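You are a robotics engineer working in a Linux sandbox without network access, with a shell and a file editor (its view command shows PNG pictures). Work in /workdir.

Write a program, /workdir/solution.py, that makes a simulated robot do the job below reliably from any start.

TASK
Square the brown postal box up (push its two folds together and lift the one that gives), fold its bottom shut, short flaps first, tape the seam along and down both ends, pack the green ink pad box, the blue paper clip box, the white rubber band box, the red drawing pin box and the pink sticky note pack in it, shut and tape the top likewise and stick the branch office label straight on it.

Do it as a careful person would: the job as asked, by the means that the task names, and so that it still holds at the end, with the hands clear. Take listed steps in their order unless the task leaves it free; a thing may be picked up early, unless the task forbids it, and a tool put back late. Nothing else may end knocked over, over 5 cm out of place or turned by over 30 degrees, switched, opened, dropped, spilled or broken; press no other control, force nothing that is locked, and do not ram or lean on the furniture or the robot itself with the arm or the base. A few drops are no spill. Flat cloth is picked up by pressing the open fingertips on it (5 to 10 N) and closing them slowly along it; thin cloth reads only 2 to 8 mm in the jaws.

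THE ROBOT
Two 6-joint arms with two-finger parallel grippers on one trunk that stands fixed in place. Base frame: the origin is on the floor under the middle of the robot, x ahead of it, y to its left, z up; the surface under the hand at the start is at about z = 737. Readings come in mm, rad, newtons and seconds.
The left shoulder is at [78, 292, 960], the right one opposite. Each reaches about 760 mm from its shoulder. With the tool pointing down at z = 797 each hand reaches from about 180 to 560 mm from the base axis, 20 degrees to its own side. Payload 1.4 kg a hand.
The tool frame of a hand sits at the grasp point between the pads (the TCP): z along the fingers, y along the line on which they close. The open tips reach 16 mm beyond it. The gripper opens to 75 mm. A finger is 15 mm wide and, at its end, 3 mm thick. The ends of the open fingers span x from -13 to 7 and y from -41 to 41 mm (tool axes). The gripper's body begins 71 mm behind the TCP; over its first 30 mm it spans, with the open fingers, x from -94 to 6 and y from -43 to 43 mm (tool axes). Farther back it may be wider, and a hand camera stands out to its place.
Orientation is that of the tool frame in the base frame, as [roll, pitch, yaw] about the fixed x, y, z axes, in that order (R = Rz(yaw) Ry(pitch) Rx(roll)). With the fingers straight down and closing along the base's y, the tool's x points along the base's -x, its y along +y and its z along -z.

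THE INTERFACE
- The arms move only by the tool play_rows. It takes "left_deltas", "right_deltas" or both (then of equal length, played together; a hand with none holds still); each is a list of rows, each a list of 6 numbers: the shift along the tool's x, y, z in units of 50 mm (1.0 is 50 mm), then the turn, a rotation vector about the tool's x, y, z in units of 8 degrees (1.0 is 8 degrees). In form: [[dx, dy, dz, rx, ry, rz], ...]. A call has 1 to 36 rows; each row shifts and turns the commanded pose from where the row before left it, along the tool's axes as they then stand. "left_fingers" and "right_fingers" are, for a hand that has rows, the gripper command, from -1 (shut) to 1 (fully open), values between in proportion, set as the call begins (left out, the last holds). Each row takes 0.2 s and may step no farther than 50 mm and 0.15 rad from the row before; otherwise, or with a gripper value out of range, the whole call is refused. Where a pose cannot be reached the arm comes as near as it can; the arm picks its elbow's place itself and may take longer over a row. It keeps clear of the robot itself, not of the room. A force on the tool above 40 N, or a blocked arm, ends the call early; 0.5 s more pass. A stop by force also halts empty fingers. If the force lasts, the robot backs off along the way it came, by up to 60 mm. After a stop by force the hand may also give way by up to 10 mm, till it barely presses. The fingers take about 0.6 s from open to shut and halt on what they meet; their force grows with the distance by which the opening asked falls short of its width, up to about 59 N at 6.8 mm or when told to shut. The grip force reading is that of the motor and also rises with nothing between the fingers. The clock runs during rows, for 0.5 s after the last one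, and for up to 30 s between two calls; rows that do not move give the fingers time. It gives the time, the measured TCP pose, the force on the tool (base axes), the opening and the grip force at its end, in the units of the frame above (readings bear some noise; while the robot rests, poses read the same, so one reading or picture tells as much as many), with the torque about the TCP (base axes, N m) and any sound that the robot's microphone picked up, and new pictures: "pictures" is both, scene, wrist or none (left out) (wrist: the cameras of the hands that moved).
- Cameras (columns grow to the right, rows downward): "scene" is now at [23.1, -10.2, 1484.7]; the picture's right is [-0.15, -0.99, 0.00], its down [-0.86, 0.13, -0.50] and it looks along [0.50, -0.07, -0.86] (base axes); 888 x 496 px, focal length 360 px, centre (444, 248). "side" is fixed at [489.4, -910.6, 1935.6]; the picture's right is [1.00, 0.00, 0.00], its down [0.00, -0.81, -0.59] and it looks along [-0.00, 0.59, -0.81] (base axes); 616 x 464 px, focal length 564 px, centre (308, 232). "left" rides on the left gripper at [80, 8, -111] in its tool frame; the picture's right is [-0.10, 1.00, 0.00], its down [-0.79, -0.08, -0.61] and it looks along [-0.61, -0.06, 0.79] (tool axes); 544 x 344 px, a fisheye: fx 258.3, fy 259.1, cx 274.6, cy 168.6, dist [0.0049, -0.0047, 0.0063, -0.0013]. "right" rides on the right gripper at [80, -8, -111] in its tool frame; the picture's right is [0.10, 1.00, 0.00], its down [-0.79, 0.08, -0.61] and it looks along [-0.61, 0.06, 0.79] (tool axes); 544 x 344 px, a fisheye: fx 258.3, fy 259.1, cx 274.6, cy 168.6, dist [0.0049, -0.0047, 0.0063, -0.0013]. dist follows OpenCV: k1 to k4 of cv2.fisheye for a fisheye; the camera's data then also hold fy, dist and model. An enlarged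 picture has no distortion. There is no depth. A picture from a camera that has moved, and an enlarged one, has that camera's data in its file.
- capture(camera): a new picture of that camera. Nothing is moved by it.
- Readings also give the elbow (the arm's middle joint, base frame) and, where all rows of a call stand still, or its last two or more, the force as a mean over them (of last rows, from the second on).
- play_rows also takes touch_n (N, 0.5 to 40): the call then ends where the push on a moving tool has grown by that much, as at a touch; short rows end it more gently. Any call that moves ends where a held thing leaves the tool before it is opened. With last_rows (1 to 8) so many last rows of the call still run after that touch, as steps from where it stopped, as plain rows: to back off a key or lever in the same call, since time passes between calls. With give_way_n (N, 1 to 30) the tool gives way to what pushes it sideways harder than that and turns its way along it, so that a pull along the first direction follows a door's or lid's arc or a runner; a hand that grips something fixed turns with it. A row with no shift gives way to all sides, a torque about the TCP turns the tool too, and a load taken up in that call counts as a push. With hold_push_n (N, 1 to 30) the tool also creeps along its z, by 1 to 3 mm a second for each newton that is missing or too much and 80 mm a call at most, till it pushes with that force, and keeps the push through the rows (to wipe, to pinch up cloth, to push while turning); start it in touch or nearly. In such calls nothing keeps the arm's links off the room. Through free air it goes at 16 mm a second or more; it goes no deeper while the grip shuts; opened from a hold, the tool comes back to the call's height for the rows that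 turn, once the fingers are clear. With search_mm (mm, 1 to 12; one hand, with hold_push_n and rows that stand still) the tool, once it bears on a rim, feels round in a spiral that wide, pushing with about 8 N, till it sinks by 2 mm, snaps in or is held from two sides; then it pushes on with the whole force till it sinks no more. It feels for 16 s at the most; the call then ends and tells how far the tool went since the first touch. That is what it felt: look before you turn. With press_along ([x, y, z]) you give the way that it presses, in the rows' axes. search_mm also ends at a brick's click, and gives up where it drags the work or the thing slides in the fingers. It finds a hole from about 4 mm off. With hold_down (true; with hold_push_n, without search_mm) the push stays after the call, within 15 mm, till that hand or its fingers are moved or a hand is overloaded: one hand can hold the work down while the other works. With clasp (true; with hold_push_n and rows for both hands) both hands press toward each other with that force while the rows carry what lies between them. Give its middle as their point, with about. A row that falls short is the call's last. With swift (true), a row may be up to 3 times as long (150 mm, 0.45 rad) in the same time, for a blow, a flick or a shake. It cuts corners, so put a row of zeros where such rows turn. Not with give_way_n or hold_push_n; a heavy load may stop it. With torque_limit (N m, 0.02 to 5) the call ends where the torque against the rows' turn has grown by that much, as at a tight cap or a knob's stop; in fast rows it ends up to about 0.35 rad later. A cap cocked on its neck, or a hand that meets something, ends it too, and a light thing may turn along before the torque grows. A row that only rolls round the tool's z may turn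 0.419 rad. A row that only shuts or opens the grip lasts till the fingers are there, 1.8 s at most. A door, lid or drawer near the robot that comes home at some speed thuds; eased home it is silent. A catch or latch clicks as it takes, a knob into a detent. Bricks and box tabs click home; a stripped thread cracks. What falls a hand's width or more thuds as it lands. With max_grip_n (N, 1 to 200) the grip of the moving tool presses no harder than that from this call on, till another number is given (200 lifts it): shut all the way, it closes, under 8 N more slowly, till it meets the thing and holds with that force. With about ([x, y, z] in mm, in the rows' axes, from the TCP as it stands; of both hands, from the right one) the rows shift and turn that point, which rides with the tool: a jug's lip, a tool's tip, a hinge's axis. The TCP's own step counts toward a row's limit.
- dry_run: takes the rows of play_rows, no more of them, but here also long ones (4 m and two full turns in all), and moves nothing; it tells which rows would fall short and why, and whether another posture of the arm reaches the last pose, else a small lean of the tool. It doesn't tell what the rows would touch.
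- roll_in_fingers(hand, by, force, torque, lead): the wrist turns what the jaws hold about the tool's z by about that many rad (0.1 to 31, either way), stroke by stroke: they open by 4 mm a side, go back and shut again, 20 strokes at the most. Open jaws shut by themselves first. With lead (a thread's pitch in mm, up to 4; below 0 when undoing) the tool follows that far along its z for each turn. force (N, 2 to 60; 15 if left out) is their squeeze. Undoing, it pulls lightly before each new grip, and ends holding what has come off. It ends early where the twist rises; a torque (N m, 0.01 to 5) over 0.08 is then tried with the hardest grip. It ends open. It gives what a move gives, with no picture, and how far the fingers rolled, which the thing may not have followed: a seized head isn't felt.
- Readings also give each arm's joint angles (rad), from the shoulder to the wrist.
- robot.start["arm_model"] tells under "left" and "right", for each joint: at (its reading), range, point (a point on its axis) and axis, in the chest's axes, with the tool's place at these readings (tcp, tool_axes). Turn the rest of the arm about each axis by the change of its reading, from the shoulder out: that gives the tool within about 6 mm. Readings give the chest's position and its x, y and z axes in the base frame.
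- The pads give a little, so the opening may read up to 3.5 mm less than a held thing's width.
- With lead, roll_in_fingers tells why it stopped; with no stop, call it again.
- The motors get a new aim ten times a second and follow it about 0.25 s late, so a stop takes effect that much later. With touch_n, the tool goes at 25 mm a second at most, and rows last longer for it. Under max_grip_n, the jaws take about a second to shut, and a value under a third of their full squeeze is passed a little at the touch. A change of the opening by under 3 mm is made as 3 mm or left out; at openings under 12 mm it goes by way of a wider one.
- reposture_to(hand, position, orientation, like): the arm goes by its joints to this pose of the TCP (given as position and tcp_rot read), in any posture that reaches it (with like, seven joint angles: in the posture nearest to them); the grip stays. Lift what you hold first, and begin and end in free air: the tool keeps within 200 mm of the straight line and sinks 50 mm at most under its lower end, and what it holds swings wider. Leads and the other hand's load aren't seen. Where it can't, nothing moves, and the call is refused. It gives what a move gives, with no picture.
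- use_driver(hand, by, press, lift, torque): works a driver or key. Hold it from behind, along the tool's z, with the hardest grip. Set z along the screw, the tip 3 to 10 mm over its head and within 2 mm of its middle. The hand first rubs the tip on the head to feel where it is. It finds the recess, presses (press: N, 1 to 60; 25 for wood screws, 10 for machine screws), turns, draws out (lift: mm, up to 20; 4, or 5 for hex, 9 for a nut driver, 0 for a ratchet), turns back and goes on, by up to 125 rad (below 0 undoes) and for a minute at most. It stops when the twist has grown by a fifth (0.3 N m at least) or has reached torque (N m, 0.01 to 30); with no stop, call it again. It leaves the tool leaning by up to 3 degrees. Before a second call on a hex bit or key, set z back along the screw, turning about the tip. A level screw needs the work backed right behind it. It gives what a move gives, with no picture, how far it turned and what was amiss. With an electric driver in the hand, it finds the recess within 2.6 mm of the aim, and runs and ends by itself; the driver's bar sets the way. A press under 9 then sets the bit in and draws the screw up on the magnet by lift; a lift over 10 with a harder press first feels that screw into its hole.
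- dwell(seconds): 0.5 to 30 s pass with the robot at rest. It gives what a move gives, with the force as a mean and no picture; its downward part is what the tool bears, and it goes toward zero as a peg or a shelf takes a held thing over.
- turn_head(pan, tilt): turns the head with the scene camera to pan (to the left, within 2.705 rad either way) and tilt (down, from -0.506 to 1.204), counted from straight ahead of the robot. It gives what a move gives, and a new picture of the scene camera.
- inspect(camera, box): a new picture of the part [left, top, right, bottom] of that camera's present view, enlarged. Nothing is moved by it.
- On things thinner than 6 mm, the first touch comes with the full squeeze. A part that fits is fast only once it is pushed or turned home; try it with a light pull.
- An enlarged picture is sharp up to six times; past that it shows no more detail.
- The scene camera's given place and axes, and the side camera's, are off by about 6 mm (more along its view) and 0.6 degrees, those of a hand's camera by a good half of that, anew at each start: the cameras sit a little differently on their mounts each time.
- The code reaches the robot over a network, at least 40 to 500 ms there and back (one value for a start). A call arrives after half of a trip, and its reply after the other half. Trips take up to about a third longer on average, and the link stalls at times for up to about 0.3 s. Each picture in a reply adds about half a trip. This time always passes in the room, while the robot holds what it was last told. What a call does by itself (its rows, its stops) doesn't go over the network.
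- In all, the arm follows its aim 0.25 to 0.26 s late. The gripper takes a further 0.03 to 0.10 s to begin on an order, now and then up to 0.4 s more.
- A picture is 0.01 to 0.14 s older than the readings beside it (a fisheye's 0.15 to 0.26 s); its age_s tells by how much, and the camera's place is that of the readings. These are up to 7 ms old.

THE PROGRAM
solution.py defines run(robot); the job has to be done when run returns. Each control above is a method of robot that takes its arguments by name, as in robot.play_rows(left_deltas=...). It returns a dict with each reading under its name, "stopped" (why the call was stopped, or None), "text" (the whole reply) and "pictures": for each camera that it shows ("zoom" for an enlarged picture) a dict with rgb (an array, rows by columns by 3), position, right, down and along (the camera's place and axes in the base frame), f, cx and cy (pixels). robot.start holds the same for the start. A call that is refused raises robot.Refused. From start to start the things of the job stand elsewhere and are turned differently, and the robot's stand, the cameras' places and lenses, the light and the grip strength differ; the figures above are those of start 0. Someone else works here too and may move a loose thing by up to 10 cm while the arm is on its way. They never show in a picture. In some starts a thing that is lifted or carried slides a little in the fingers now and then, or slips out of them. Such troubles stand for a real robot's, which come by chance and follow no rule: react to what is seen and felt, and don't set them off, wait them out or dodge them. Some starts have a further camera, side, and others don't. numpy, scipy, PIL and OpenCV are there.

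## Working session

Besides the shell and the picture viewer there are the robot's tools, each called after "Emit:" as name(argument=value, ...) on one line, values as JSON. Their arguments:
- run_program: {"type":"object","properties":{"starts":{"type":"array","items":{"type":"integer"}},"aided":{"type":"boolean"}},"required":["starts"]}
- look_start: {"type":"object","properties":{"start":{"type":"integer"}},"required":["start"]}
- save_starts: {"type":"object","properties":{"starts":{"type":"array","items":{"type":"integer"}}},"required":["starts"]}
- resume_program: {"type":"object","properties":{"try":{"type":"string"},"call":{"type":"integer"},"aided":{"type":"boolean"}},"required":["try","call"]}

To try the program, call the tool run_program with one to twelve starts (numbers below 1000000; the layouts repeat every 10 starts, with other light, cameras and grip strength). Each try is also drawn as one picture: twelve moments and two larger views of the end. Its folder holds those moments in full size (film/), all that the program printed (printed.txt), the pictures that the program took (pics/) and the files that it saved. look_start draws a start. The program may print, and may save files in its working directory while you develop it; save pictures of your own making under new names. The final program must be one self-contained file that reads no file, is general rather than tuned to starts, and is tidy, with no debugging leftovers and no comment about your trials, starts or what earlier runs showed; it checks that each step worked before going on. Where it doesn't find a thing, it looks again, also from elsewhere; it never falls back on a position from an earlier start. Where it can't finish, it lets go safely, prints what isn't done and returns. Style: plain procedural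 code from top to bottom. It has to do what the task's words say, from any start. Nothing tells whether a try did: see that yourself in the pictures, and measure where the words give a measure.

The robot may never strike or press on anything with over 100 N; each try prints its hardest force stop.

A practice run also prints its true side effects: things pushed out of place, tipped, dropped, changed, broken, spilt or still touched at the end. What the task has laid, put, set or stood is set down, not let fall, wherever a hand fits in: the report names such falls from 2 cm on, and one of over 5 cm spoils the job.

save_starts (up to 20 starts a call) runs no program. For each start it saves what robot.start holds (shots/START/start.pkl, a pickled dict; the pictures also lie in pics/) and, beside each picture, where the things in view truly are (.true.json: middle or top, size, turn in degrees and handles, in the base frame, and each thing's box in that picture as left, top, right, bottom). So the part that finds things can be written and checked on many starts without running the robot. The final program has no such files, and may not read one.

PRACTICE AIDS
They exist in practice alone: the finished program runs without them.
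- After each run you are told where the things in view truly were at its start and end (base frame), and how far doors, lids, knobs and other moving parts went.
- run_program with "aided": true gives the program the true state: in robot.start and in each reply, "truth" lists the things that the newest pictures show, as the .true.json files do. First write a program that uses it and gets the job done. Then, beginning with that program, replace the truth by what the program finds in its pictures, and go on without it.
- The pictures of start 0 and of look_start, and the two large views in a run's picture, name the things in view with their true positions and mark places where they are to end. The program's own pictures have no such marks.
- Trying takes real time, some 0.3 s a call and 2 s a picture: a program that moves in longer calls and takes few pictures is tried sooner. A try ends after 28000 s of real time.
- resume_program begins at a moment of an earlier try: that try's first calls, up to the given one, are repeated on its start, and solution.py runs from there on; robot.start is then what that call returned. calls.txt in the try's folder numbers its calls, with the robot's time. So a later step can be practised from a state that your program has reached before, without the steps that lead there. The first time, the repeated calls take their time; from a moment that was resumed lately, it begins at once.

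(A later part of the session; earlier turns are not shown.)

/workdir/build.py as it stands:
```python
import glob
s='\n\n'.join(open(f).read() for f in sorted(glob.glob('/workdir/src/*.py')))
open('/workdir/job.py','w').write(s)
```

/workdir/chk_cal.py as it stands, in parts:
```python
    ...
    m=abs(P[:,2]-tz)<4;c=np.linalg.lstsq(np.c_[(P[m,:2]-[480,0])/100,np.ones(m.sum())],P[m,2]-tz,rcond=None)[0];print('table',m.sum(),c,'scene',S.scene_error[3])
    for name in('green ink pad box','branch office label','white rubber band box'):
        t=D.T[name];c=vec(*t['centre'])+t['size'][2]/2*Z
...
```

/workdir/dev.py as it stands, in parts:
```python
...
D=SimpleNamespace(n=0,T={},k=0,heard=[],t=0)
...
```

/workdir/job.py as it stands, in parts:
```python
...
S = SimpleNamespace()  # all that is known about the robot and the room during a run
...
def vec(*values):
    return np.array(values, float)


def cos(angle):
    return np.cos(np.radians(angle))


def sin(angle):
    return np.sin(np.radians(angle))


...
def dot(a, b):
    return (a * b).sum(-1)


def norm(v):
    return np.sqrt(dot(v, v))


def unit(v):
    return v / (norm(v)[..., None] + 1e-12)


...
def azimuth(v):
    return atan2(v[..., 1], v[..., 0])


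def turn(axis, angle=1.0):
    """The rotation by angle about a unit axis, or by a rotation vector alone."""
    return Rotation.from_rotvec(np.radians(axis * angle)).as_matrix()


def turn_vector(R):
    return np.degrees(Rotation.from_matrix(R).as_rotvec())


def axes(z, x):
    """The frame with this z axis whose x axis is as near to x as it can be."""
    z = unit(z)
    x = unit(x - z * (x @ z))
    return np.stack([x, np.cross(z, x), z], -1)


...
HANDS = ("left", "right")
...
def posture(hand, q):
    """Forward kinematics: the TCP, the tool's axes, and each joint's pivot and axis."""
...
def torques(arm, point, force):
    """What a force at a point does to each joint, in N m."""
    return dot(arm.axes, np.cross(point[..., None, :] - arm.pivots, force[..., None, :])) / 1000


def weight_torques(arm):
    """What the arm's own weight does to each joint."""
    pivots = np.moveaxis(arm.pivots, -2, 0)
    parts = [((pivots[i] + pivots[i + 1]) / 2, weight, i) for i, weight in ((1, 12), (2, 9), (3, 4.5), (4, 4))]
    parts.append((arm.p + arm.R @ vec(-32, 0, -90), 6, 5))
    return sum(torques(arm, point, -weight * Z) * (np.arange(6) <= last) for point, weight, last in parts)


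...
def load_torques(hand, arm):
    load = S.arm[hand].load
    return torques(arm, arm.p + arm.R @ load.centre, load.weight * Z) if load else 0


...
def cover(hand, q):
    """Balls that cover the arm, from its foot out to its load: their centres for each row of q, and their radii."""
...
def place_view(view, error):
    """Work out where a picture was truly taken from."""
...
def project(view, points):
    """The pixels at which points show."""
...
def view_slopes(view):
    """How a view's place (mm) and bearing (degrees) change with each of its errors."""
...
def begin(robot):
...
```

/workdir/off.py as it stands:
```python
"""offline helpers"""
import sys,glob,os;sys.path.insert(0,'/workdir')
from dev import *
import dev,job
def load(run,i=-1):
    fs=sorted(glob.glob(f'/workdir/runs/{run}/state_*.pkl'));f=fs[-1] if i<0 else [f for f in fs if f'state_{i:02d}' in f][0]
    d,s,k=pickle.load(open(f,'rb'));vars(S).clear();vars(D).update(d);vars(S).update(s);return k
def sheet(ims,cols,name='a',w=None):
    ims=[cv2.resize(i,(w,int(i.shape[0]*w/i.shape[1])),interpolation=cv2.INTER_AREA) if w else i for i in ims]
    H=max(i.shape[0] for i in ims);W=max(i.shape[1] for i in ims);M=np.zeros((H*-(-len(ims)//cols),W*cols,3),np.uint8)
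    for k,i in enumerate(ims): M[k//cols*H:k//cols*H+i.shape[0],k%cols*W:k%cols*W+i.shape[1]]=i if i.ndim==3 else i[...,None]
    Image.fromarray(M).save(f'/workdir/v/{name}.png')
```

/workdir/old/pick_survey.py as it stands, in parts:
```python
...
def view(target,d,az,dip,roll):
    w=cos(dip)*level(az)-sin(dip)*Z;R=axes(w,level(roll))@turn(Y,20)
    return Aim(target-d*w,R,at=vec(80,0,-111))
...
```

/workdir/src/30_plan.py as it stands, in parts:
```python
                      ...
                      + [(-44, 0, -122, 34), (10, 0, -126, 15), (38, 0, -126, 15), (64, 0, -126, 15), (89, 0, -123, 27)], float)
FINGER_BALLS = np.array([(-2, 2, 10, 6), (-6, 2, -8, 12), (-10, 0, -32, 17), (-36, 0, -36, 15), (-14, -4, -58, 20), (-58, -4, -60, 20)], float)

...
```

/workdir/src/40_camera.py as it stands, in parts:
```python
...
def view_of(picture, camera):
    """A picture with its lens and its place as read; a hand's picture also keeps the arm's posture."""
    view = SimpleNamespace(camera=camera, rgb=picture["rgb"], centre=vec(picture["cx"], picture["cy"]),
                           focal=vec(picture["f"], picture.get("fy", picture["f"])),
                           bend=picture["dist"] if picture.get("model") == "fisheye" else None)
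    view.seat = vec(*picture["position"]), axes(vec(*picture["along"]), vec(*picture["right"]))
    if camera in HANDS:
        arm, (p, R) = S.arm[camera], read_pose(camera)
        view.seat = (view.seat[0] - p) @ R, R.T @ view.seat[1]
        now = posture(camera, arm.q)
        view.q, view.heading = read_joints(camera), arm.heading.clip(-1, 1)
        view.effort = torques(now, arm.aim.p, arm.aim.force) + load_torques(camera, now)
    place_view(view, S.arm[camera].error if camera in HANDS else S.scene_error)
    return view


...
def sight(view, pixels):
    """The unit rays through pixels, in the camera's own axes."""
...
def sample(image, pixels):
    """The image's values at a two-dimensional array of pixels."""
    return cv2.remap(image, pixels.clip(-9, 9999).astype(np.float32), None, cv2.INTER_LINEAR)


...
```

View /workdir/v/a.png

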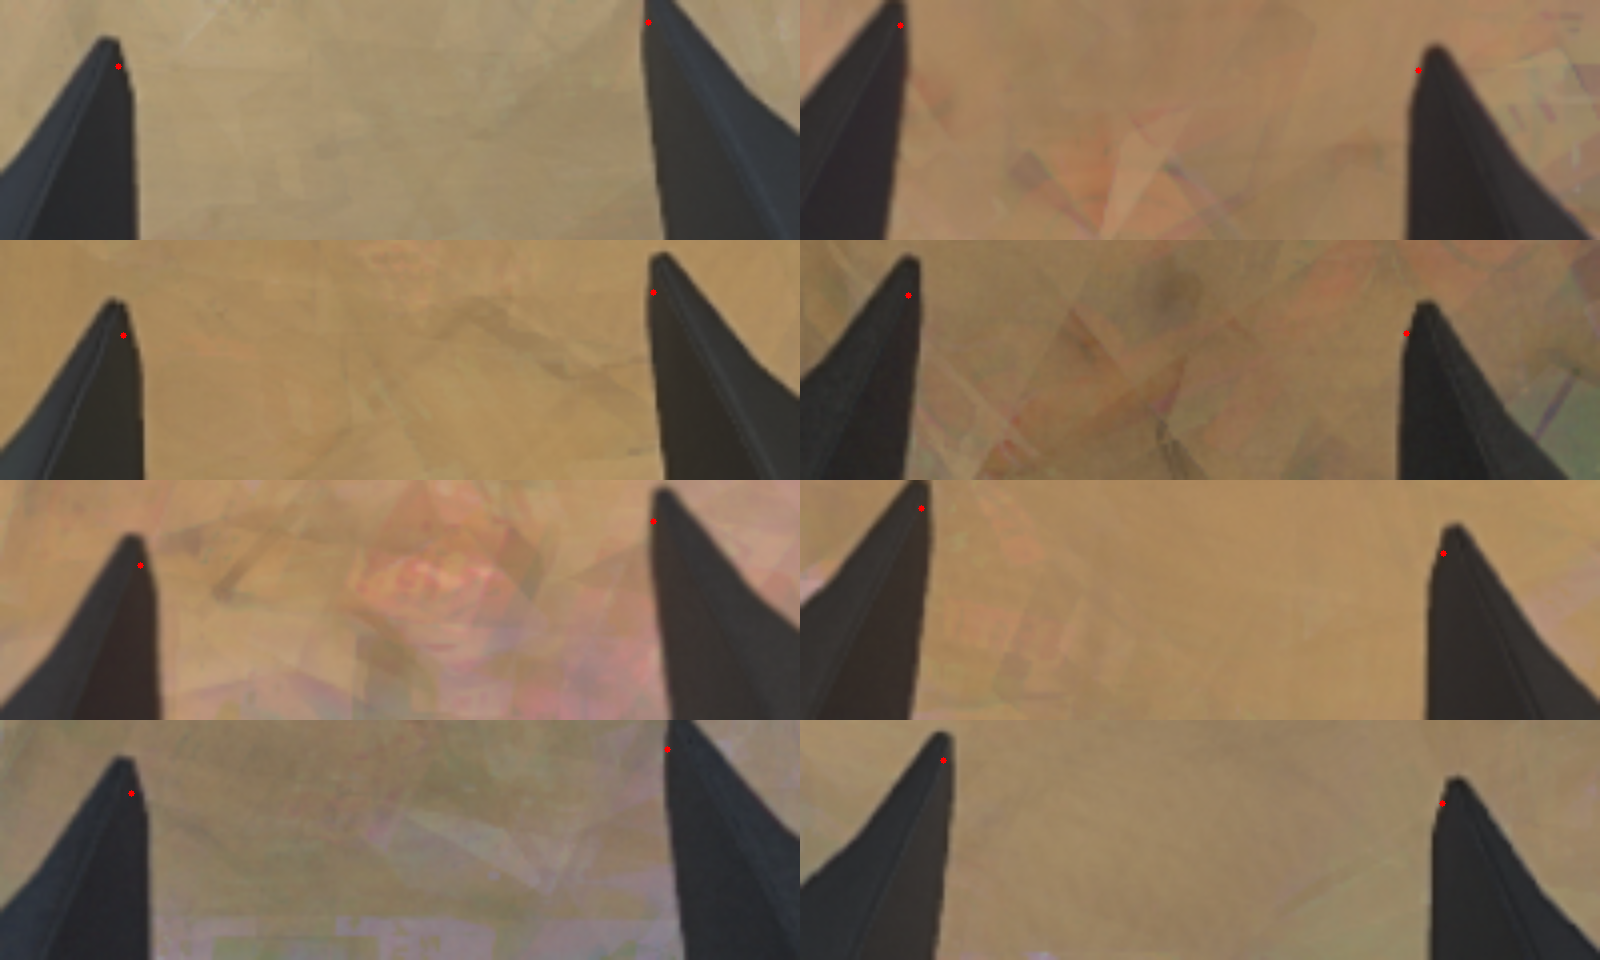

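```bash
cd /workdir; cat > cal4.py <<'E'
from off import *
np.set_printoptions(precision=2)
def twist(p,o,F): return np.block([[F,np.cross(F.T,p-o).T*np.pi/180],[0*F,F]])
SS=dict(o=[3]*6,m=[3,3,3,.4,.4,.4],g=[1]*6,b=[8,8,8],B=[1,1,1],t=[2]*15,r=[.4]*15,k=[.3]*6,d=[.3]*6,s=[1]*6,c=[.5]*12,C=[.5]*12,f=[1]*4,x=[1]*6)
DATA=[]
for s in(1,4,8,9):
    load(f'038_start{s}');H,g,x=pickle.load(open(f'v/H{s}.pkl','rb'));parts=[];x0=[]
    for v in S.views:
        if v.camera=='scene': parts.append(None);x0.append(S.scene_error[3]);continue
        J=view_slopes(v);x0.append(J@S.arm[v.camera].error.ravel());t=v.tool;j=J[:,:6];n=t.axes[1];pv=t.pivots
        T=[twist(v.p,pv[1],axes(Z,n))]+[twist(v.p,pv[i+1],axes(pv[i+1]-pv[i],n)) for i in(1,2,3)]+[twist(v.p,pv[5],axes(t.R[:,2],t.axes[4]))]
        cm=t.p+t.R@vec(-32,0,-90);fl=[twist(v.p,pv[i],np.eye(3))[:,3:]@np.cross(cm-pv[i],-Z)*.006 for i in(1,2,3,4)]
        parts.append(dict(o=j,g=J[:,6:12],d=J[:,12:18],m=J[:,18:],b=twist(v.p,pv[0],np.eye(3))[:,:3],B=twist(v.p,pv[0],np.eye(3))[:,3:],t=np.hstack([a[:,:3] for a in T]),r=np.hstack([a[:,3:] for a in T]),k=j*np.tanh(weight_torques(t)/.03),s=j*(v.q-[0,0,100,40,90,0])/100,c=np.hstack([j*cos(v.q),j*sin(v.q)]),C=np.hstack([j*cos(2*v.q),j*sin(2*v.q)]),f=np.array(fl).T,x=j*torques(t,t.p+t.R@vec(80,0,-160),-Z)))
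    DATA.append((H,g,np.r_[np.ravel(x0),np.zeros(15)],parts,[v.camera for v in S.views]))
def fit(model,show=0,lens=.01):
    out=[]
    for H,g,x0,parts,cams in DATA:
        sg=np.hstack([SS[m] for m in model]);k=len(sg);B=np.zeros((len(g),2*k+6+15));B[-15:,-15:]=np.eye(15)
        for i,(p,c) in enumerate(zip(parts,cams)):
            if p is None: B[6*i:6*i+6,2*k:2*k+6]=np.eye(6)
            else: o=k*(c=='right');B[6*i:6*i+6,o:o+k]=np.hstack([p[m] for m in model])
        sg=np.r_[sg,sg,8,8,8,.6,.6,.6,[lens]*15];B=B*sg;N=B.T@H@B+np.eye(len(sg));th=-np.linalg.solve(N,B.T@(g-H@x0));x=B@th-x0
        xf=-np.linalg.solve(H+1e-3*np.eye(len(g)),g);out.append(((x-xf)@H@(x-xf)+th@th+np.linalg.slogdet(N)[1]))
        if show:
            for a in(th*sg)[:2*k].reshape(2,-1): print('  ',a[show:])
            print('     ',(th*sg)[2*k:][:6 if lens<.1 else 16])
    print(model,np.round(out))
if __name__=='__main__':
  for m in['om','omg','omgd']+['omgd'+e for e in 'bBtrkscCfx']+['omgdbB'+e for e in['']+list('trkscCfx')]: fit(m)
  fit('omgdbB',12);fit('omgdbB',0,1)
E
python3 cal4.py
```

```text
om [ 5985.  9334.  8640. 11071.]
omg [3327. 5658. 5674. 7523.]
omgd [1460. 2050. 1398. 1788.]
omgdb [1323. 1847. 1056. 1774.]
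omgdB [1355. 1324. 1118. 1579.]
omgdt [1239. 1573.  982. 1681.]
omgdr [1072. 1557. 1090. 1291.]
omgdk [1229. 1601. 1287.  918.]
omgds [1169. 1731. 1110. 1578.]
omgdc [1014. 1216.  991.  979.]
omgdC [ 873. 1010.  998. 1000.]
omgdf [1443. 1893. 1345. 1583.]
omgdx [1347. 1864. 1291. 1656.]
omgdbB [1302. 1311.  988. 1589.]
omgdbBt [1220. 1183.  938. 1524.]
omgdbBr [ 946. 1038.  802. 1124.]
omgdbBk [1076.  963.  857.  874.]
omgdbBs [1024. 1189.  903. 1261.]
omgdbBc [899. 966. 802. 885.]
omgdbBC [831. 938. 788. 939.]
omgdbBf [1275. 1291.  974. 1431.]
omgdbBx [1195. 1219.  920. 1433.]
   [-0.    0.06  0.09  0.45  1.12  1.31  0.12  0.05  0.02  0.1   0.05  0.05 -2.55 -6.35  0.21 -0.46 -1.02  0.02]
   [-0.    0.08  0.11  0.14  0.62  1.13  0.11  0.08  0.03  0.17  0.09  0.08  2.94  2.45  1.98 -0.04 -1.05  0.06]
      [-0.39  3.9  -2.19 -0.27  0.39  0.47]
   [-0.    0.04  0.07  0.36  1.13  3.38  0.16  0.05  0.    0.13  0.1   0.05  3.01 -0.63  1.2  -0.3  -0.66 -0.17]
   [-0.    0.05  0.07  0.28  1.12  1.72  0.18  0.08  0.01  0.14  0.07  0.05  0.74  2.76 -2.37  0.6   0.   -0.11]
      [-3.75 -2.12  1.17  0.41  1.24 -0.94]
   [-0.    0.03 -0.    0.54  0.68  1.29  0.21  0.04  0.07  0.12  0.11  0.09  0.39 -6.84  1.94 -0.06 -0.37  0.09]
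   [-0.    0.05  0.01  0.64  0.97 -0.69  0.19  0.03  0.06  0.17  0.16  0.09 -2.14  1.51  1.77  0.48 -0.37  0.14]
      [ 1.75  5.33 -3.71  0.09 -0.36  0.16]
   [-0.    0.04  0.03  0.38  0.76  1.43  0.18  0.04  0.03  0.12  0.1   0.1  -1.44 -0.1   0.45  0.03 -1.18  0.08]
   [-0.    0.06  0.05  0.35  0.59  1.03  0.16  0.03  0.03  0.14  0.19  0.12 -3.77  0.38  0.39  0.35 -0.57  0.04]
      [ 5.22 -0.28 -0.84 -0.06  0.69 -0.07]
omgdbB [1302. 1311.  988. 1589.]
omgdbB [1159. 1207.  963. 1504.]
```

```bash
cd /workdir; ls runs/038_start1/pics | head -8; cat > cal5.py <<'E'
from off import *
import json
from scipy.optimize import least_squares
np.set_printoptions(precision=1)
C8=np.array(list(itertools.product((-.5,.5),repeat=3)))
def pnp(v,things):
    H,W=v.rgb.shape[:2];T=[t for t in things if len(t.get('size',()))==3 and 'box' in t and 'gun' not in t['name']];p0,R0=v.p,v.R
    P=np.array([t['centre']+C8*t['size']@turn(Z,t['yaw']).T for t in T]);B=np.array([t['box'] for t in T],float);ok=(B>2)&(B<[W-3,H-3]*2)
    def f(x):
        v.p,v.R=p0+x[:3],turn(x[3:6])@R0;u=project(v,P);return np.r_[((np.c_[u.min(1)-x[6],u.max(1)+x[6]]-B))[ok],x[:3]/30]
    r=least_squares(f,np.zeros(7),loss='soft_l1',f_scale=.5);f(r.x);return r.x,np.std(r.fun[:-3]),ok.sum()
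if __name__=='__main__':
 for s in (1,4,8,9,0,2,3,5,6,7):
    st=pickle.load(open(f'shots/{s}/start.pkl','rb'));cal=None
    if s in(1,4,8,9): load(f'038_start{s}');cal={h:S.arm[h].error for h in HANDS};cal['scene']=S.scene_error
    begin(SimpleNamespace(start=st))
    for h in('left','scene') if cal else('left',):
        v=S.view[h];place_view(v,0*USUAL_ERROR);p0,R0=v.p,v.R;x,e,n=pnp(v,json.load(open(f'shots/{s}/pics/000_{h}.true.json'))['things']);o=f'{s} {h} cam {x} rms {e:.2f} n {n}'
        if h!='scene': o+=f' tcp {v.p+turn(x[3:6])@(v.tool.p-p0)-v.tool.p}'
        if cal: place_view(v,cal[h]);o+=f' | cal {v.p-p0} {turn_vector(v.R@R0.T)}'
        print(o)
E
python3 cal5.py
```

```text
000_left.json
000_left.png
000_right.json
000_right.png
000_scene.json
000_scene.png
000_side.json
000_side.png
1 left cam [ 5.4  5.8 -3.7 -0.1  0.6 -4.5  0.4] rms 17.64 n 31 tcp [ 3.2 -0.7 -4.6] | cal [2.3 6.7 1.2] [ 0.4  2.2 -4.5]
1 scene cam [ 22.6  -7.6 -23.2   0.4   0.7   0.7  -0.6] rms 1.57 n 24 | cal [-0.8 -2.  -0.6] [-0.1  0.7  0.1]
4 left cam [-1.1 -1.2  4.4  0.3  0.8 -1.4  0.1] rms 4.73 n 28 tcp [-2.8 -2.5  3.3] | cal [ 4.4  2.2 -2.4] [ 1.   1.  -2.4]
4 scene cam [ 3.7 -7.6 -0.4  0.4  0.5  0.6 -0.3] rms 0.36 n 28 | cal [ -5.5 -13.4  14. ] [ 0.4  1.  -0.4]
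8 left cam [ -2.5   1.9 -12.3   1.5  -1.3  -5.7  -0.5] rms 2.06 n 26 tcp [ -1.   -3.6 -10.6] | cal [-0.3 12.6  0.5] [ 0.7  1.2 -5.8]
8 scene cam [-5.6 -1.9 -2.3  0.1 -0.3 -0.4 -0.2] rms 1.94 n 28 | cal [  7.    0.3 -15.4] [ 0.5 -0.1  0.2]
9 left cam [ 5.8 -2.6  2.6 -2.2  0.8  0.5 -0.3] rms 4.86 n 28 tcp [ 4.3 -6.2  1.9] | cal [ 9.4 -3.5 -6.8] [-2.7  0.7  1.2]
9 scene cam [ 9.8 -1.6 10.1 -0.   1.   0.1 -0.5] rms 2.84 n 28 | cal [6.9 6.1 5.9] [-0.7  0.6  0.2]
0 left cam [ -0.9   9.6 -11.9  -0.1  -0.6   0.4  -0.4] rms 3.25 n 26 tcp [  0.4  10.  -10.9]
2 left cam [  5.1 -11.9   2.9   2.3   3.5   0.8   0.5] rms 8.65 n 29 tcp [-1.9 -6.2 -2.1]
3 left cam [ -4.9 -18.5  -8.2   3.4  -0.8   0.6  -0.3] rms 2.46 n 10 tcp [ -3.3 -11.1  -7.2]
5 left cam [-12.2  -2.2 -17.7  -4.   -1.2   2.2   0.3] rms 4.61 n 31 tcp [ -9.7  -6.9 -15.4]
6 left cam [-1.3  8.7 -5.1 -2.5  0.1 -2.8 -0.1] rms 4.79 n 31 tcp [-2.1 -0.1 -4.8]
7 left cam [ 4.6  0.3 -4.8  1.5  1.2 -2.2 -0. ] rms 4.35 n 22 tcp [ 1.9  0.1 -6.7]
```

```bash
cd /workdir; cat > src/50_fit.py <<'E'
# ---------------------------------------------------------------- fitting shapes to the edges in pictures

DIRECTIONS = 12
SPREADS = (7, 3, 0)  # pixels by which an edge may be missed, from the rough search to the fine one


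def arm_mask(view):
    """Which pixels show an arm, or nothing."""
    height, width = view.rgb.shape[:2]
    rays = sight(view, np.mgrid[2:width:4, 2:height:4].T - 0.5) @ view.R.T
    mask = np.zeros(rays.shape[:2], bool)
    for centres, radii in view.covers:
        reach = norm(centres[0] - view.p)
        apart = reach > radii + 25
        mask |= (rays @ unit(centres[0, apart] - view.p).T > np.sqrt(1 - ((radii + 3) / reach)[apart] ** 2)).any(-1)
    rim = cv2.dilate(cv2.erode((view.rgb.max(-1) < 4).astype(np.uint8), np.ones((5, 5))), np.ones((15, 15)))
    return (cv2.resize(mask.astype(np.uint8), (width, height)) | rim) > 0


def edge_maps(view):
    """For each spread and direction, how much each pixel speaks for an edge (above 0) or against one."""
    tone = cv2.GaussianBlur(np.log(view.rgb + np.float32(15)), (0, 0), 0.9)
    across, down = cv2.Sobel(tone, -1, 1, 0, scale=1 / 8), cv2.Sobel(tone, -1, 0, 1, scale=1 / 8)
    steps = []
    for angle in np.arange(DIRECTIONS) * 180 / DIRECTIONS:
        c, s, (v, u) = float(cos(angle)), float(sin(angle)), np.mgrid[-5:6, -5:6]
        streak = np.exp(-(u * c + v * s) ** 2 / 30 - (v * c - u * s) ** 2 / 0.5)
        step = cv2.filter2D(down * c - across * s, -1, streak / streak.sum())
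        steps.append(np.sqrt(cv2.transform(step * step, np.ones((1, 3)) / 3)))
    peak = cv2.dilate(np.max(steps, 0), np.ones((5, 5))) + 1e-6
    shown = ~arm_mask(view)
    grain = 2 * np.percentile(peak[shown], 35) if shown.any() else 1
    clear = (np.array(steps) / peak) ** 3 * peak**2 / (peak**2 + grain**2) * shown
    maps = []
    for spread in SPREADS:
        disc = cv2.getStructuringElement(cv2.MORPH_ELLIPSE, (spread + 1 + spread % 2,) * 2)
        layers = np.array([cv2.GaussianBlur(cv2.dilate(layer, disc), (0, 0), 0.5 + spread / 3) for layer in clear])
        maps.append(((layers - cv2.blur(layers.mean(0), (31, 31)) - 0.1) * shown).astype(np.float32))
    return maps


def placed(faces, values):
    """Shapes set down at the x, y, z and yaw that begin each row of values."""
    turns = turn(Z, values[:, 3:4]).transpose(0, 2, 1)
    return (faces.reshape(len(faces), -1, 3) @ turns + values[:, None, :3]).reshape(len(values), *faces.shape[1:])


def hidden(view, points, faces):
    """Which points lie behind one of the rectangular faces."""
    sides = faces[:, [1, 3]] - faces[:, :1]
    normal = unit(np.cross(sides[:, 0], sides[:, 1]))
    rays = unit(points - view.p)[..., None, :]
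    depth = dot(faces[:, 0] - view.p, normal) / (dot(rays, normal) + 1e-9)
    shares = dot((view.p + rays * depth[..., None] - faces[:, 0])[..., None, :], sides) / dot(sides, sides)
    return ((abs(shares - 0.5) < 0.52).all(-1) & (depth > 0) & (depth < norm(points - view.p)[..., None] - 8)).any(-1)


def edge_support(views, maps, shape, around, count):
    """A measure of how well the edges of a shape, as far as they show at the values around, lie on the pictures' edges."""
    shares = ((np.arange(count) + 0.5) / count)[:, None]

    def edges(values):
        faces = placed(shape(values[:, 4:]), values)
        return faces, faces.reshape(len(faces), -1, 1, 3), (np.roll(faces, 1, 2) - faces).reshape(len(faces), -1, 1, 3)

    faces, starts, runs = edges(around[None])
    points = (starts + runs * shares)[0]
    weights = [~hidden(view, points, faces[0]) * norm(runs[0]) for view in views]

    def support(values):
        _, starts, runs = edges(values)
        total = seen = 0
        for view, layers, weight in zip(views, maps, weights):
            used = weight.any(1)
            pixels = project(view, starts[:, used] + runs[:, used] * shares)
            layer = np.round(azimuth(np.gradient(pixels, axis=2)) * DIRECTIONS / 180) % DIRECTIONS
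            inside = (pixels[..., 1] > 0) & (pixels[..., 1] < layers.shape[1] - 1)
            pixels[..., 1] += layer * layers.shape[1]
            marks = sample(layers.reshape(-1, layers.shape[2]), pixels.reshape(len(values), -1, 2)) * inside.reshape(len(values), -1)
            total, seen = total + marks @ weight[used].ravel(), seen + (marks != 0) @ weight[used].ravel()
        return total / count, total / (seen + 100 * count)

    return support


def fit(views, shape, guess, leeway, tries=6000):
    """The values (x, y, z, yaw, then the shape's own) within guess +- leeway that fit best, and how well they fit."""
    random = np.random.default_rng(0)
    maps = list(zip(*[edge_maps(view) for view in views]))
    stride = np.minimum(leeway / 2, np.r_[6, 6, 4, 3, [8] * (len(guess) - 4)])
    pool = guess + leeway * random.uniform(-1, 1, (tries, len(guess))) * random.choice([0.15, 0.4, 1, 1], (tries, 1))
    pool = pool[np.argsort(-edge_support(views, maps[0], shape, guess, 4)(pool)[0])]
    results = []
    while len(pool) and len(results) < 6:
        values, sway = pool[0], stride
        pool = pool[(abs(pool - values)[:, :4] > 2 * stride[:4] + 1).any(1)]
        for spread in (0, 1, 2):
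            support = edge_support(views, maps[spread], shape, values, 5 + 2 * spread)
            for _ in range(4):
                trials = np.clip(values + sway * random.normal(size=(70, len(guess))), guess - leeway, guess + leeway)
                elite = trials[np.argsort(-support(trials)[0])[:8]]
                values, sway = elite.mean(0), (sway + elite.std(0)) / 2
        results.append((*np.ravel(support(values[None])), values))
    _, quality, values = max(results, key=lambda result: result[0])
    return values, quality


def block(length, width, height):
    """The shape of a box that stands on its origin: its top and its sides."""
    top = np.array([(-1, -1, 2), (1, -1, 2), (1, 1, 2), (-1, 1, 2)]) * vec(length, width, height) / 2
    sides = [(a, b, b - height * Z, a - height * Z) for a, b in zip(top, np.roll(top, 1, 0))] if height else []
    return lambda values: np.array([[top] + sides])


def carton(lying, lower_flaps):
    """The postal box's shape, long side along y. Its values: the walls' angle, then the near, far and short upper flaps'."""
    def faces(values):
        shear, near, far, short = values.T[..., None]
        first = vec(-75, 110, 0) + 0 * shear
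        slant = 150 * (sin(shear) * X - cos(shear) * Y)
        corners = [first, first - 220 * Y, first - 220 * Y + slant, first + slant]
        quads = []
        for a, b, rim, upper_flap in zip(corners, corners[1:] + corners[:1], (45.5, 41.5) * 2, (near, short, far, short)):
            run = unit(b - a)
            inward = np.cross(Z, run)
            a, b = a - 2.5 * inward, b - 2.5 * inward
            quads.append((a - rim * Z, b - rim * Z, b + rim * Z, a + rim * Z))
            for up, angle in ((Z, upper_flap), (-Z, lower_flaps)):
                flap = 76 * (cos(angle) * up + sin(angle) * inward)
                hinge = a + rim * up + 2.5 * run, b + rim * up - 2.5 * run
                quads.append((*hinge, hinge[1] + flap, hinge[0] + flap))
        quads = np.array(quads).transpose(2, 0, 1, 3)
        return quads @ turn(Y, 90) + 78.5 * Z if lying else quads + (47.3 if lower_flaps else 121.5) * Z
    return faces
E
python3 - <<'E'
s=open('/workdir/src/40_camera.py').read()
s=s.replace('''    if camera in HANDS:
        arm, (p, R)''','''    view.covers = [cover(hand, S.arm[hand].q[None]) for hand in HANDS]
    if camera in HANDS:
        arm, (p, R)''')
open('/workdir/src/40_camera.py','w').write(s)
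s=open('/workdir/src/50_fit.py').read()
s=s.replace('''    for centres, radii in view.covers:
''','''    for hand, (centres, radii) in zip(HANDS, view.covers):
        if hand == view.camera:
            centres = (centres - view.meant.p) @ view.meant.R @ view.tool.R.T + view.tool.p
''')
open('/workdir/src/50_fit.py','w').write(s)
s=open('/workdir/src/40_camera.py').read()
s=s.replace("        now = posture(camera, arm.q)\n","        view.meant = posture(camera, arm.q)\n").replace("torques(now, arm.aim.p, arm.aim.force) + load_torques(camera, now)","torques(view.meant, arm.aim.p, arm.aim.force) + load_torques(camera, view.meant)")
open('/workdir/src/40_camera.py','w').write(s)
E
python3 build.py; cat >> off.py <<'E'
def patch_views():
    V=S.views
    for i,v in enumerate(V):
        if hasattr(v,'covers'): continue
        k=(i if v.camera!='scene' else 10)//2*2;v.covers=[cover(h,V[k+j].q[None]) for j,h in enumerate(HANDS)]
        if v.camera!='scene': v.meant=posture(v.camera,v.q)
def draw(v,shape,values,im=None,col=(0,255,255),crop=0):
    im=v.rgb.copy() if im is None else im;F=placed(shape(values[None,4:]),values[None])[0]
    P=F.reshape(-1,1,3)+(np.roll(F,1,1)-F).reshape(-1,1,3)*np.linspace(0,1,12)[:,None];u=project(v,P)[~hidden(v,P,F)]
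    for p in u.round().astype(int): cv2.circle(im,tuple(map(int,p)),0 if v.bend is not None else 1,col,-1)
    if crop:
        c=(u.max(0)+u.min(0))/2;s=crop/(np.ptp(u,axis=0).max()*1.25+10);im=cv2.warpAffine(im,np.c_[np.eye(2)*s,crop/2-c*s],(crop,crop))
    return im
E
cat > t1.py <<'E'
from off import *
ims=[]
for s,g in ((1,(536,186,744,25)),(4,(543,242,730,10)),(8,(485,-19,734,-21)),(9,(486,-43,739,-4))):
    load(f'038_start{s}');patch_views();V=[S.views[i] for i in (0,1,24,25)];sh=carton(True,0);t=time.time()
    x,ql=fit(V,sh,vec(g[0]+40,g[1]-50,g[2]+3,0,2,0,0,0),vec(100,100,8,35,0,0,0,0),20000);print(s,x[:4]-g,ql,time.time()-t)
    for v in V[1:3]:
        im=draw(v,sh,x);im[arm_mask(v),2]=160;ims.append(im)
    ims.append(((edge_maps(v)[2].max(0)+.1)*255).clip(0,255).astype(np.uint8))
sheet(ims,3)
E
python3 t1.py
```

```text
1 [-12.9   0.7  -1.8  -0.1] 0.107880498655379 2.615662097930908
4 [ 0.9 -2.8 -2.3 -1.6] 0.10964816780866853 2.6045420169830322
8 [-3.2  4.5 -4.9  0.5] 0.11103171427388916 2.679263114929199
9 [ 3.8 -0.4 -4.9  1. ] 0.13600074744742538 2.6669840812683105
```

View /workdir/v/a.png

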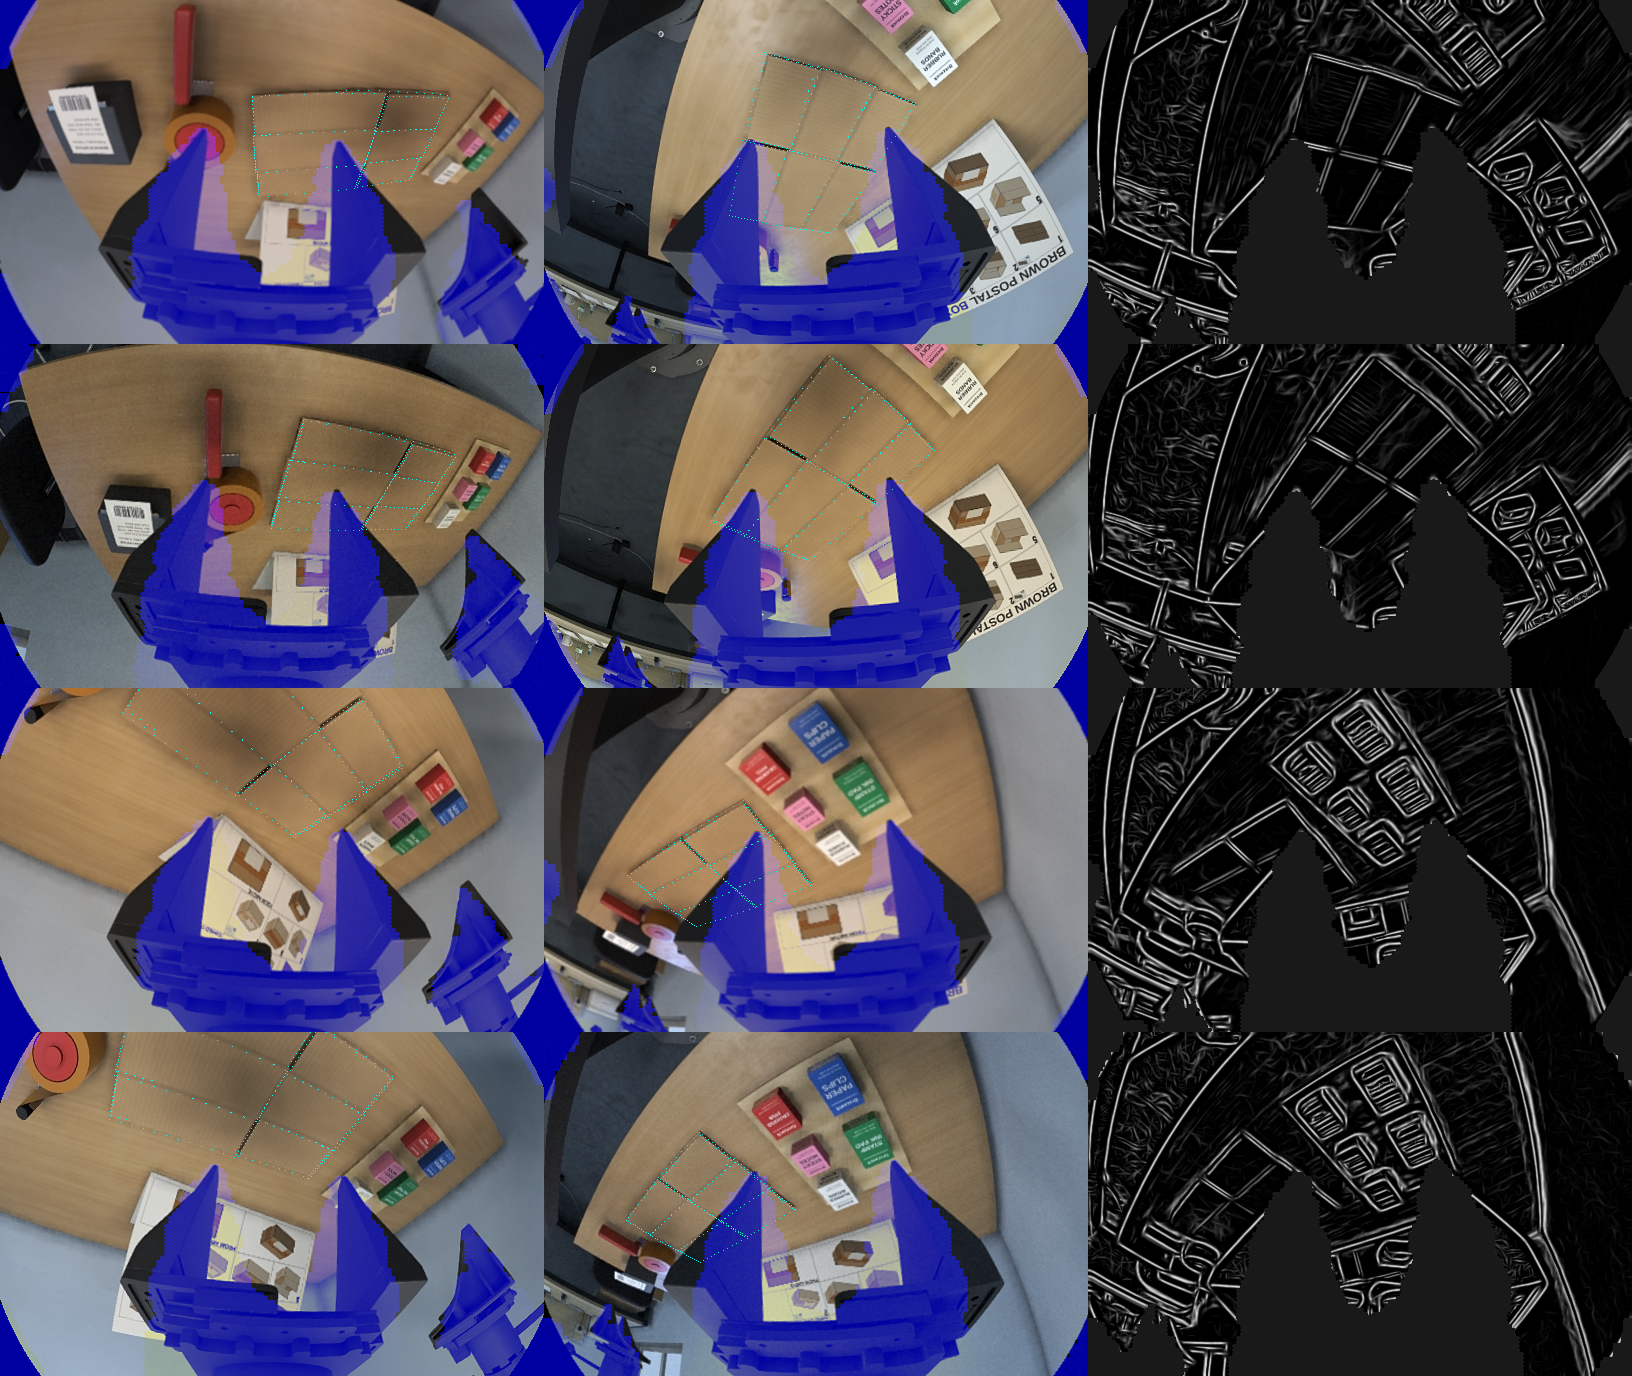

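```bash
cd /workdir; python3 - <<'E'
s=open('src/50_fit.py').read()
s=s.replace('''    across, down = cv2.Sobel(tone, -1, 1, 0, scale=1 / 8), cv2.Sobel(tone, -1, 0, 1, scale=1 / 8)
''','''    slope = {order: cv2.Sobel(tone, -1, *order, scale=sum(order) / 8) for order in ((1, 0), (0, 1), (2, 0), (1, 1), (0, 2))}
''').replace('''        step = cv2.filter2D(down * c - across * s, -1, streak / streak.sum())
        steps.append(np.sqrt(cv2.transform(step * step, np.ones((1, 3)) / 3)))
''','''        step = cv2.filter2D(slope[0, 1] * c - slope[1, 0] * s, -1, streak)
        line = cv2.filter2D(slope[0, 2] * c * c - slope[1, 1] * 2 * c * s + slope[2, 0] * s * s, -1, streak)
        steps.append(np.sqrt(cv2.transform(step * step + 2.5 * line * line, np.ones((1, 3)))))
''').replace("(0, 0), 0.9)","(0, 0), 1.1)")
open('src/50_fit.py','w').write(s)
s=open('src/30_plan.py').read()
a=s.index('FINGER_BALLS = ');b=s.index('\n',a)
s=s[:a]+'FINGER_BALLS = np.array([(0, 2, 10, 7), (-6, 4, -8, 12), (-10, 7, -32, 17), (-36, 4, -36, 15), (-12, 9, -56, 20), (-58, 2, -60, 20)], float)'+s[b:]
open('src/30_plan.py','w').write(s)
E
python3 build.py; cat > cal6.py <<'E'
from off import *
for s in(1,4,8,9):
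    load(f'038_start{s}');patch_views();V=S.views;n=len(V);H=np.zeros((n*6+15,)*2);g=np.zeros(len(H))
    for name in('green ink pad box','blue paper clip box','red drawing pin box','white rubber band box','branch office label'):
        t=D.T[name];top=vec(*t['centre'])+t['size'][2]/2*Z;ok=[]
        for i,v in enumerate(V):
            u=project(v,top).astype(int)
            if v.bend is not None and 25<u[0]<520 and 25<u[1]<320 and not arm_mask(v)[u[1]-12:u[1]+12,u[0]-12:u[0]+12].any() and unit(v.p-top)[2]>.5: ok.append(i)
        tr=np.r_[top-t['size'][2]*Z,t['yaw']];x,q=fit([V[i] for i in ok],block(*t['size']),tr,vec(22,22,10,5),2000);d=x[:3]-tr[:3];print(s,name[:5],len(ok),x-tr,round(q,2))
        if len(ok)<2: continue
        for i in ok:
            off=top-V[i].p;seen=unit(off+d);bp=(np.eye(3)-np.outer(unit(off),unit(off)))/norm(off);J=np.c_[-bp,np.radians(np.cross(np.eye(3),seen))]/.004
            H[6*i:6*i+6,6*i:6*i+6]+=J.T@J;g[6*i:6*i+6]+=J.T@(unit(off)-seen)/.004
    pickle.dump((H,g),open(f'v/A{s}.pkl','wb'))
E
python3 cal6.py
```

```text
1 green 4 [-7.3  6.  -4.8 -0.6] 0.42
1 blue  3 [-8.   4.5 -1.2 -0.8] 0.46
1 red d 4 [-9.3  6.6 -4.8 -0.7] 0.37
1 white 4 [-7.6  3.1 -4.5  0.4] 0.39
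1 branc 2 [-12.5   0.8   1.6   0.6] 0.56
4 green 3 [ 3.4  4.4 -8.9 -1.1] 0.4
4 blue  3 [ 1.9  3.6 -5.3 -2.2] 0.43
4 red d 5 [-0.2  1.6 -6.7 -1.7] 0.35
4 white 3 [ 4.8  0.7 -9.8 -0.7] 0.35
4 branc 4 [ -7.3 -10.3  -5.   -0.4] 0.56
8 green 11 [-4.7  8.4 -9.1 -0.3] 0.37
8 blue  9 [-6.4  7.5 -6.2 -0.1] 0.39
8 red d 8 [-5.8  6.6 -7.7 -1. ] 0.3
8 white 7 [ -3.2   7.3 -10.    0.1] 0.31
8 branc 2 [6.3 0.7 1.6 2.6] 0.56
9 green 8 [  0.3   1.3 -10.    0.5] 0.37
9 blue  8 [ 1.2  0.7 -8.7  0. ] 0.45
9 red d 8 [ 1.2 -0.2 -8.5  1. ] 0.32
9 white 5 [ -0.1   1.4 -10.    0.8] 0.33
9 branc 1 [ 4.7 -0.  -3.   0.9] 0.44
```

```bash
cd /workdir; cat > cal7.py <<'E'
from cal4 import *
from scipy.linalg import block_diag
AN=[pickle.load(open(f'v/A{s}.pkl','rb')) for s in(1,4,8,9)]
def pop(own,shared,noise=.04,anchor=1,show=0,lens=.01):
    so=np.hstack([SS[m] for m in own]);ss=np.r_[np.hstack([SS[m] for m in shared]),[lens]*5];k=len(so);ks=len(ss);M=[]
    for (H,g,x0,parts,cams),(Ha,ga) in zip(DATA,AN):
        n=len(parts);B=np.zeros((len(g),2*k+6+6*n));C=np.zeros((len(g),ks));C[-15:-10,-5:]=C[-10:-5,-5:]=np.eye(5)
        for i,(p,c) in enumerate(zip(parts,cams)):
            r=slice(6*i,6*i+6)
            if p is None: B[r,2*k:2*k+6]=np.eye(6)
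            else: o=k*(c=='right');B[r,o:o+k]=np.hstack([p[m] for m in own]);B[r,2*k+6+6*i:2*k+12+6*i]=p['o'];C[r,:-5]=np.hstack([p[m] for m in shared])
        M.append((H/2+anchor*Ha,g/2+anchor*ga,x0,B*np.r_[so,so,8,8,8,.6,.6,.6,np.tile(noise*np.ones(6),n)],C*ss))
    N=np.eye(ks);b=np.zeros(ks);ev=0
    for H,g,x0,B,C in M:
        r=g-H@x0;Nb=B.T@H@B+np.eye(B.shape[1]);K=H@B@np.linalg.inv(Nb)@B.T;N+=C.T@(H-K@H)@C;b+=C.T@(r-K@r);ev+=np.linalg.slogdet(Nb)[1]
    c=-np.linalg.solve(N,b);ev+=c@c+np.linalg.slogdet(N)[1];ea=[]
    for (H,g,x0,B,C),(Ha,ga) in zip(M,AN):
        th=-np.linalg.solve(B.T@H@B+np.eye(B.shape[1]),B.T@(g+H@(C@c-x0)));x=B@th+C@c-x0;xf=-np.linalg.solve(H+1e-3*np.eye(len(g)),g);ev+=(x-xf)@H@(x-xf)+th@th
        xa=-np.linalg.solve(Ha+1e-2*np.eye(len(g)),ga);ea.append((x-xa)@Ha@(x-xa))
        if show>1: print((th[:2*k].reshape(2,-1)*so))
    print(own,shared,noise,anchor,round(ev),'anchor chi2',np.round(ea))
    if show: print('   ',c*ss)
if __name__=='__main__':
  for nz in(.01,.03,.06): pop('om','gd',nz)
  for e in'bBtrkscCfx': pop('om','gd'+e,.03)
  for e in'gdbBtrkscC': pop('om'+e,'gd',.03)
  pop('om','gdk',.03,1,1,1);pop('om','gdk',.03,0,1);pop('ombB','gdk',.03,1,2)
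E
python3 cal7.py
```

```text
om gd 0.01 1 5598 anchor chi2 [305. 225. 805. 189.]
om gd 0.03 1 3638 anchor chi2 [192. 138. 268.  94.]
om gd 0.06 1 3006 anchor chi2 [118.  77. 143.  48.]
om gdb 0.03 1 2999 anchor chi2 [ 88.  89. 184.  90.]
om gdB 0.03 1 2952 anchor chi2 [104.  59. 178.  52.]
om gdt 0.03 1 3161 anchor chi2 [150. 103. 240.  56.]
om gdr 0.03 1 3571 anchor chi2 [170. 125. 252.  85.]
om gdk 0.03 1 3361 anchor chi2 [148. 103. 218.  69.]
om gds 0.03 1 3405 anchor chi2 [171. 117. 254.  75.]
om gdc 0.03 1 3507 anchor chi2 [180. 124. 262.  81.]
om gdC 0.03 1 3568 anchor chi2 [189. 122. 251.  69.]
om gdf 0.03 1 3521 anchor chi2 [173. 118. 248.  69.]
om gdx 0.03 1 3516 anchor chi2 [166. 122. 253.  90.]
omg gd 0.03 1 3561 anchor chi2 [182. 127. 210.  83.]
omd gd 0.03 1 3640 anchor chi2 [184. 118. 214.  99.]
omb gd 0.03 1 2227 anchor chi2 [ 8.  5. 68. 13.]
omB gd 0.03 1 2699 anchor chi2 [ 85.  68. 163.  37.]
omt gd 0.03 1 2798 anchor chi2 [ 99.  70. 122.  17.]
omr gd 0.03 1 3570 anchor chi2 [163. 111. 224.  69.]
omk gd 0.03 1 3321 anchor chi2 [142.  92. 191.  64.]
oms gd 0.03 1 3207 anchor chi2 [153.  83. 164.  65.]
omc gd 0.03 1 3306 anchor chi2 [167.  89. 164.  56.]
omC gd 0.03 1 3434 anchor chi2 [169.  88. 152.  44.]
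om gdk 0.03 1 3364 anchor chi2 [144.  93. 221.  65.]
    [-0.    0.07 -0.1   0.56 -0.64  0.77  0.16  0.08  0.01  0.05  0.08  0.13 -0.   -0.08  0.02  0.1   0.21 -0.04 -0.25 -0.05 -0.08  0.05  0.04]
om gdk 0.03 0 2120 anchor chi2 [ 610.  635. 2442.  558.]
    [-0.    0.06 -0.    0.42  0.58 -0.32  0.16  0.09  0.01  0.05  0.07  0.11 -0.    0.03  0.01  0.13  0.05  0.   -0.    0.    0.    0.   -0.  ]
[[-0.01  0.25 -0.07  1.56  0.51 -4.11 -5.01 -0.6   1.82 -0.13 -0.05  0.09  6.65 -5.47 -0.4   0.12 -0.81  0.  ]
 [ 0.3   0.26  0.24  1.38  2.07 -0.17 -1.57  3.61 -1.17  0.24 -0.19 -0.14  7.83  2.15  0.01  0.37 -0.89  0.03]]
[[ 0.34  0.27  0.49 -0.73  1.06 -1.18 -1.92 -1.61  2.94 -0.25  0.03  0.07  0.44 -1.75  0.5  -0.16 -1.24 -0.04]
 [ 0.05 -0.18  0.56  1.55  1.41  3.09  4.05  1.87 -4.96 -0.43 -0.25 -0.03  9.46  0.92 -0.35  0.33 -0.56  0.01]]
[[-0.26  0.15  0.24  0.8  -0.08 -6.1   0.88 -2.74 -1.11 -0.28 -0.32  0.22  5.75 -6.79  3.    0.21 -0.6   0.03]
 [ 0.65  0.35 -0.64 -0.54  2.89 -1.61 -1.38  0.76 -2.31  0.38 -0.14 -0.05 -3.66  2.07 -2.22  0.61 -0.74  0.07]]
[[-0.76  0.41  0.68 -1.91 -2.84  0.16 -5.71 -3.03  3.09 -0.09  0.21  0.11 -3.78  2.99  1.56 -0.   -1.4   0.08]
 [ 0.44  0.31 -0.06 -1.67  1.71 -0.81  3.2  -1.82 -6.57  0.18 -0.12  0.05 -5.45  2.12  2.14  0.08 -0.83  0.05]]
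ombB gdk 0.03 1 2013 anchor chi2 [ 4.  2. 47.  5.]
    [-0.    0.06  0.02  0.38  0.87 -0.13  0.16  0.08  0.02  0.08  0.08  0.09 -0.    0.01  0.01  0.12  0.02  0.04 -0.01 -0.    0.    0.   -0.01]
```

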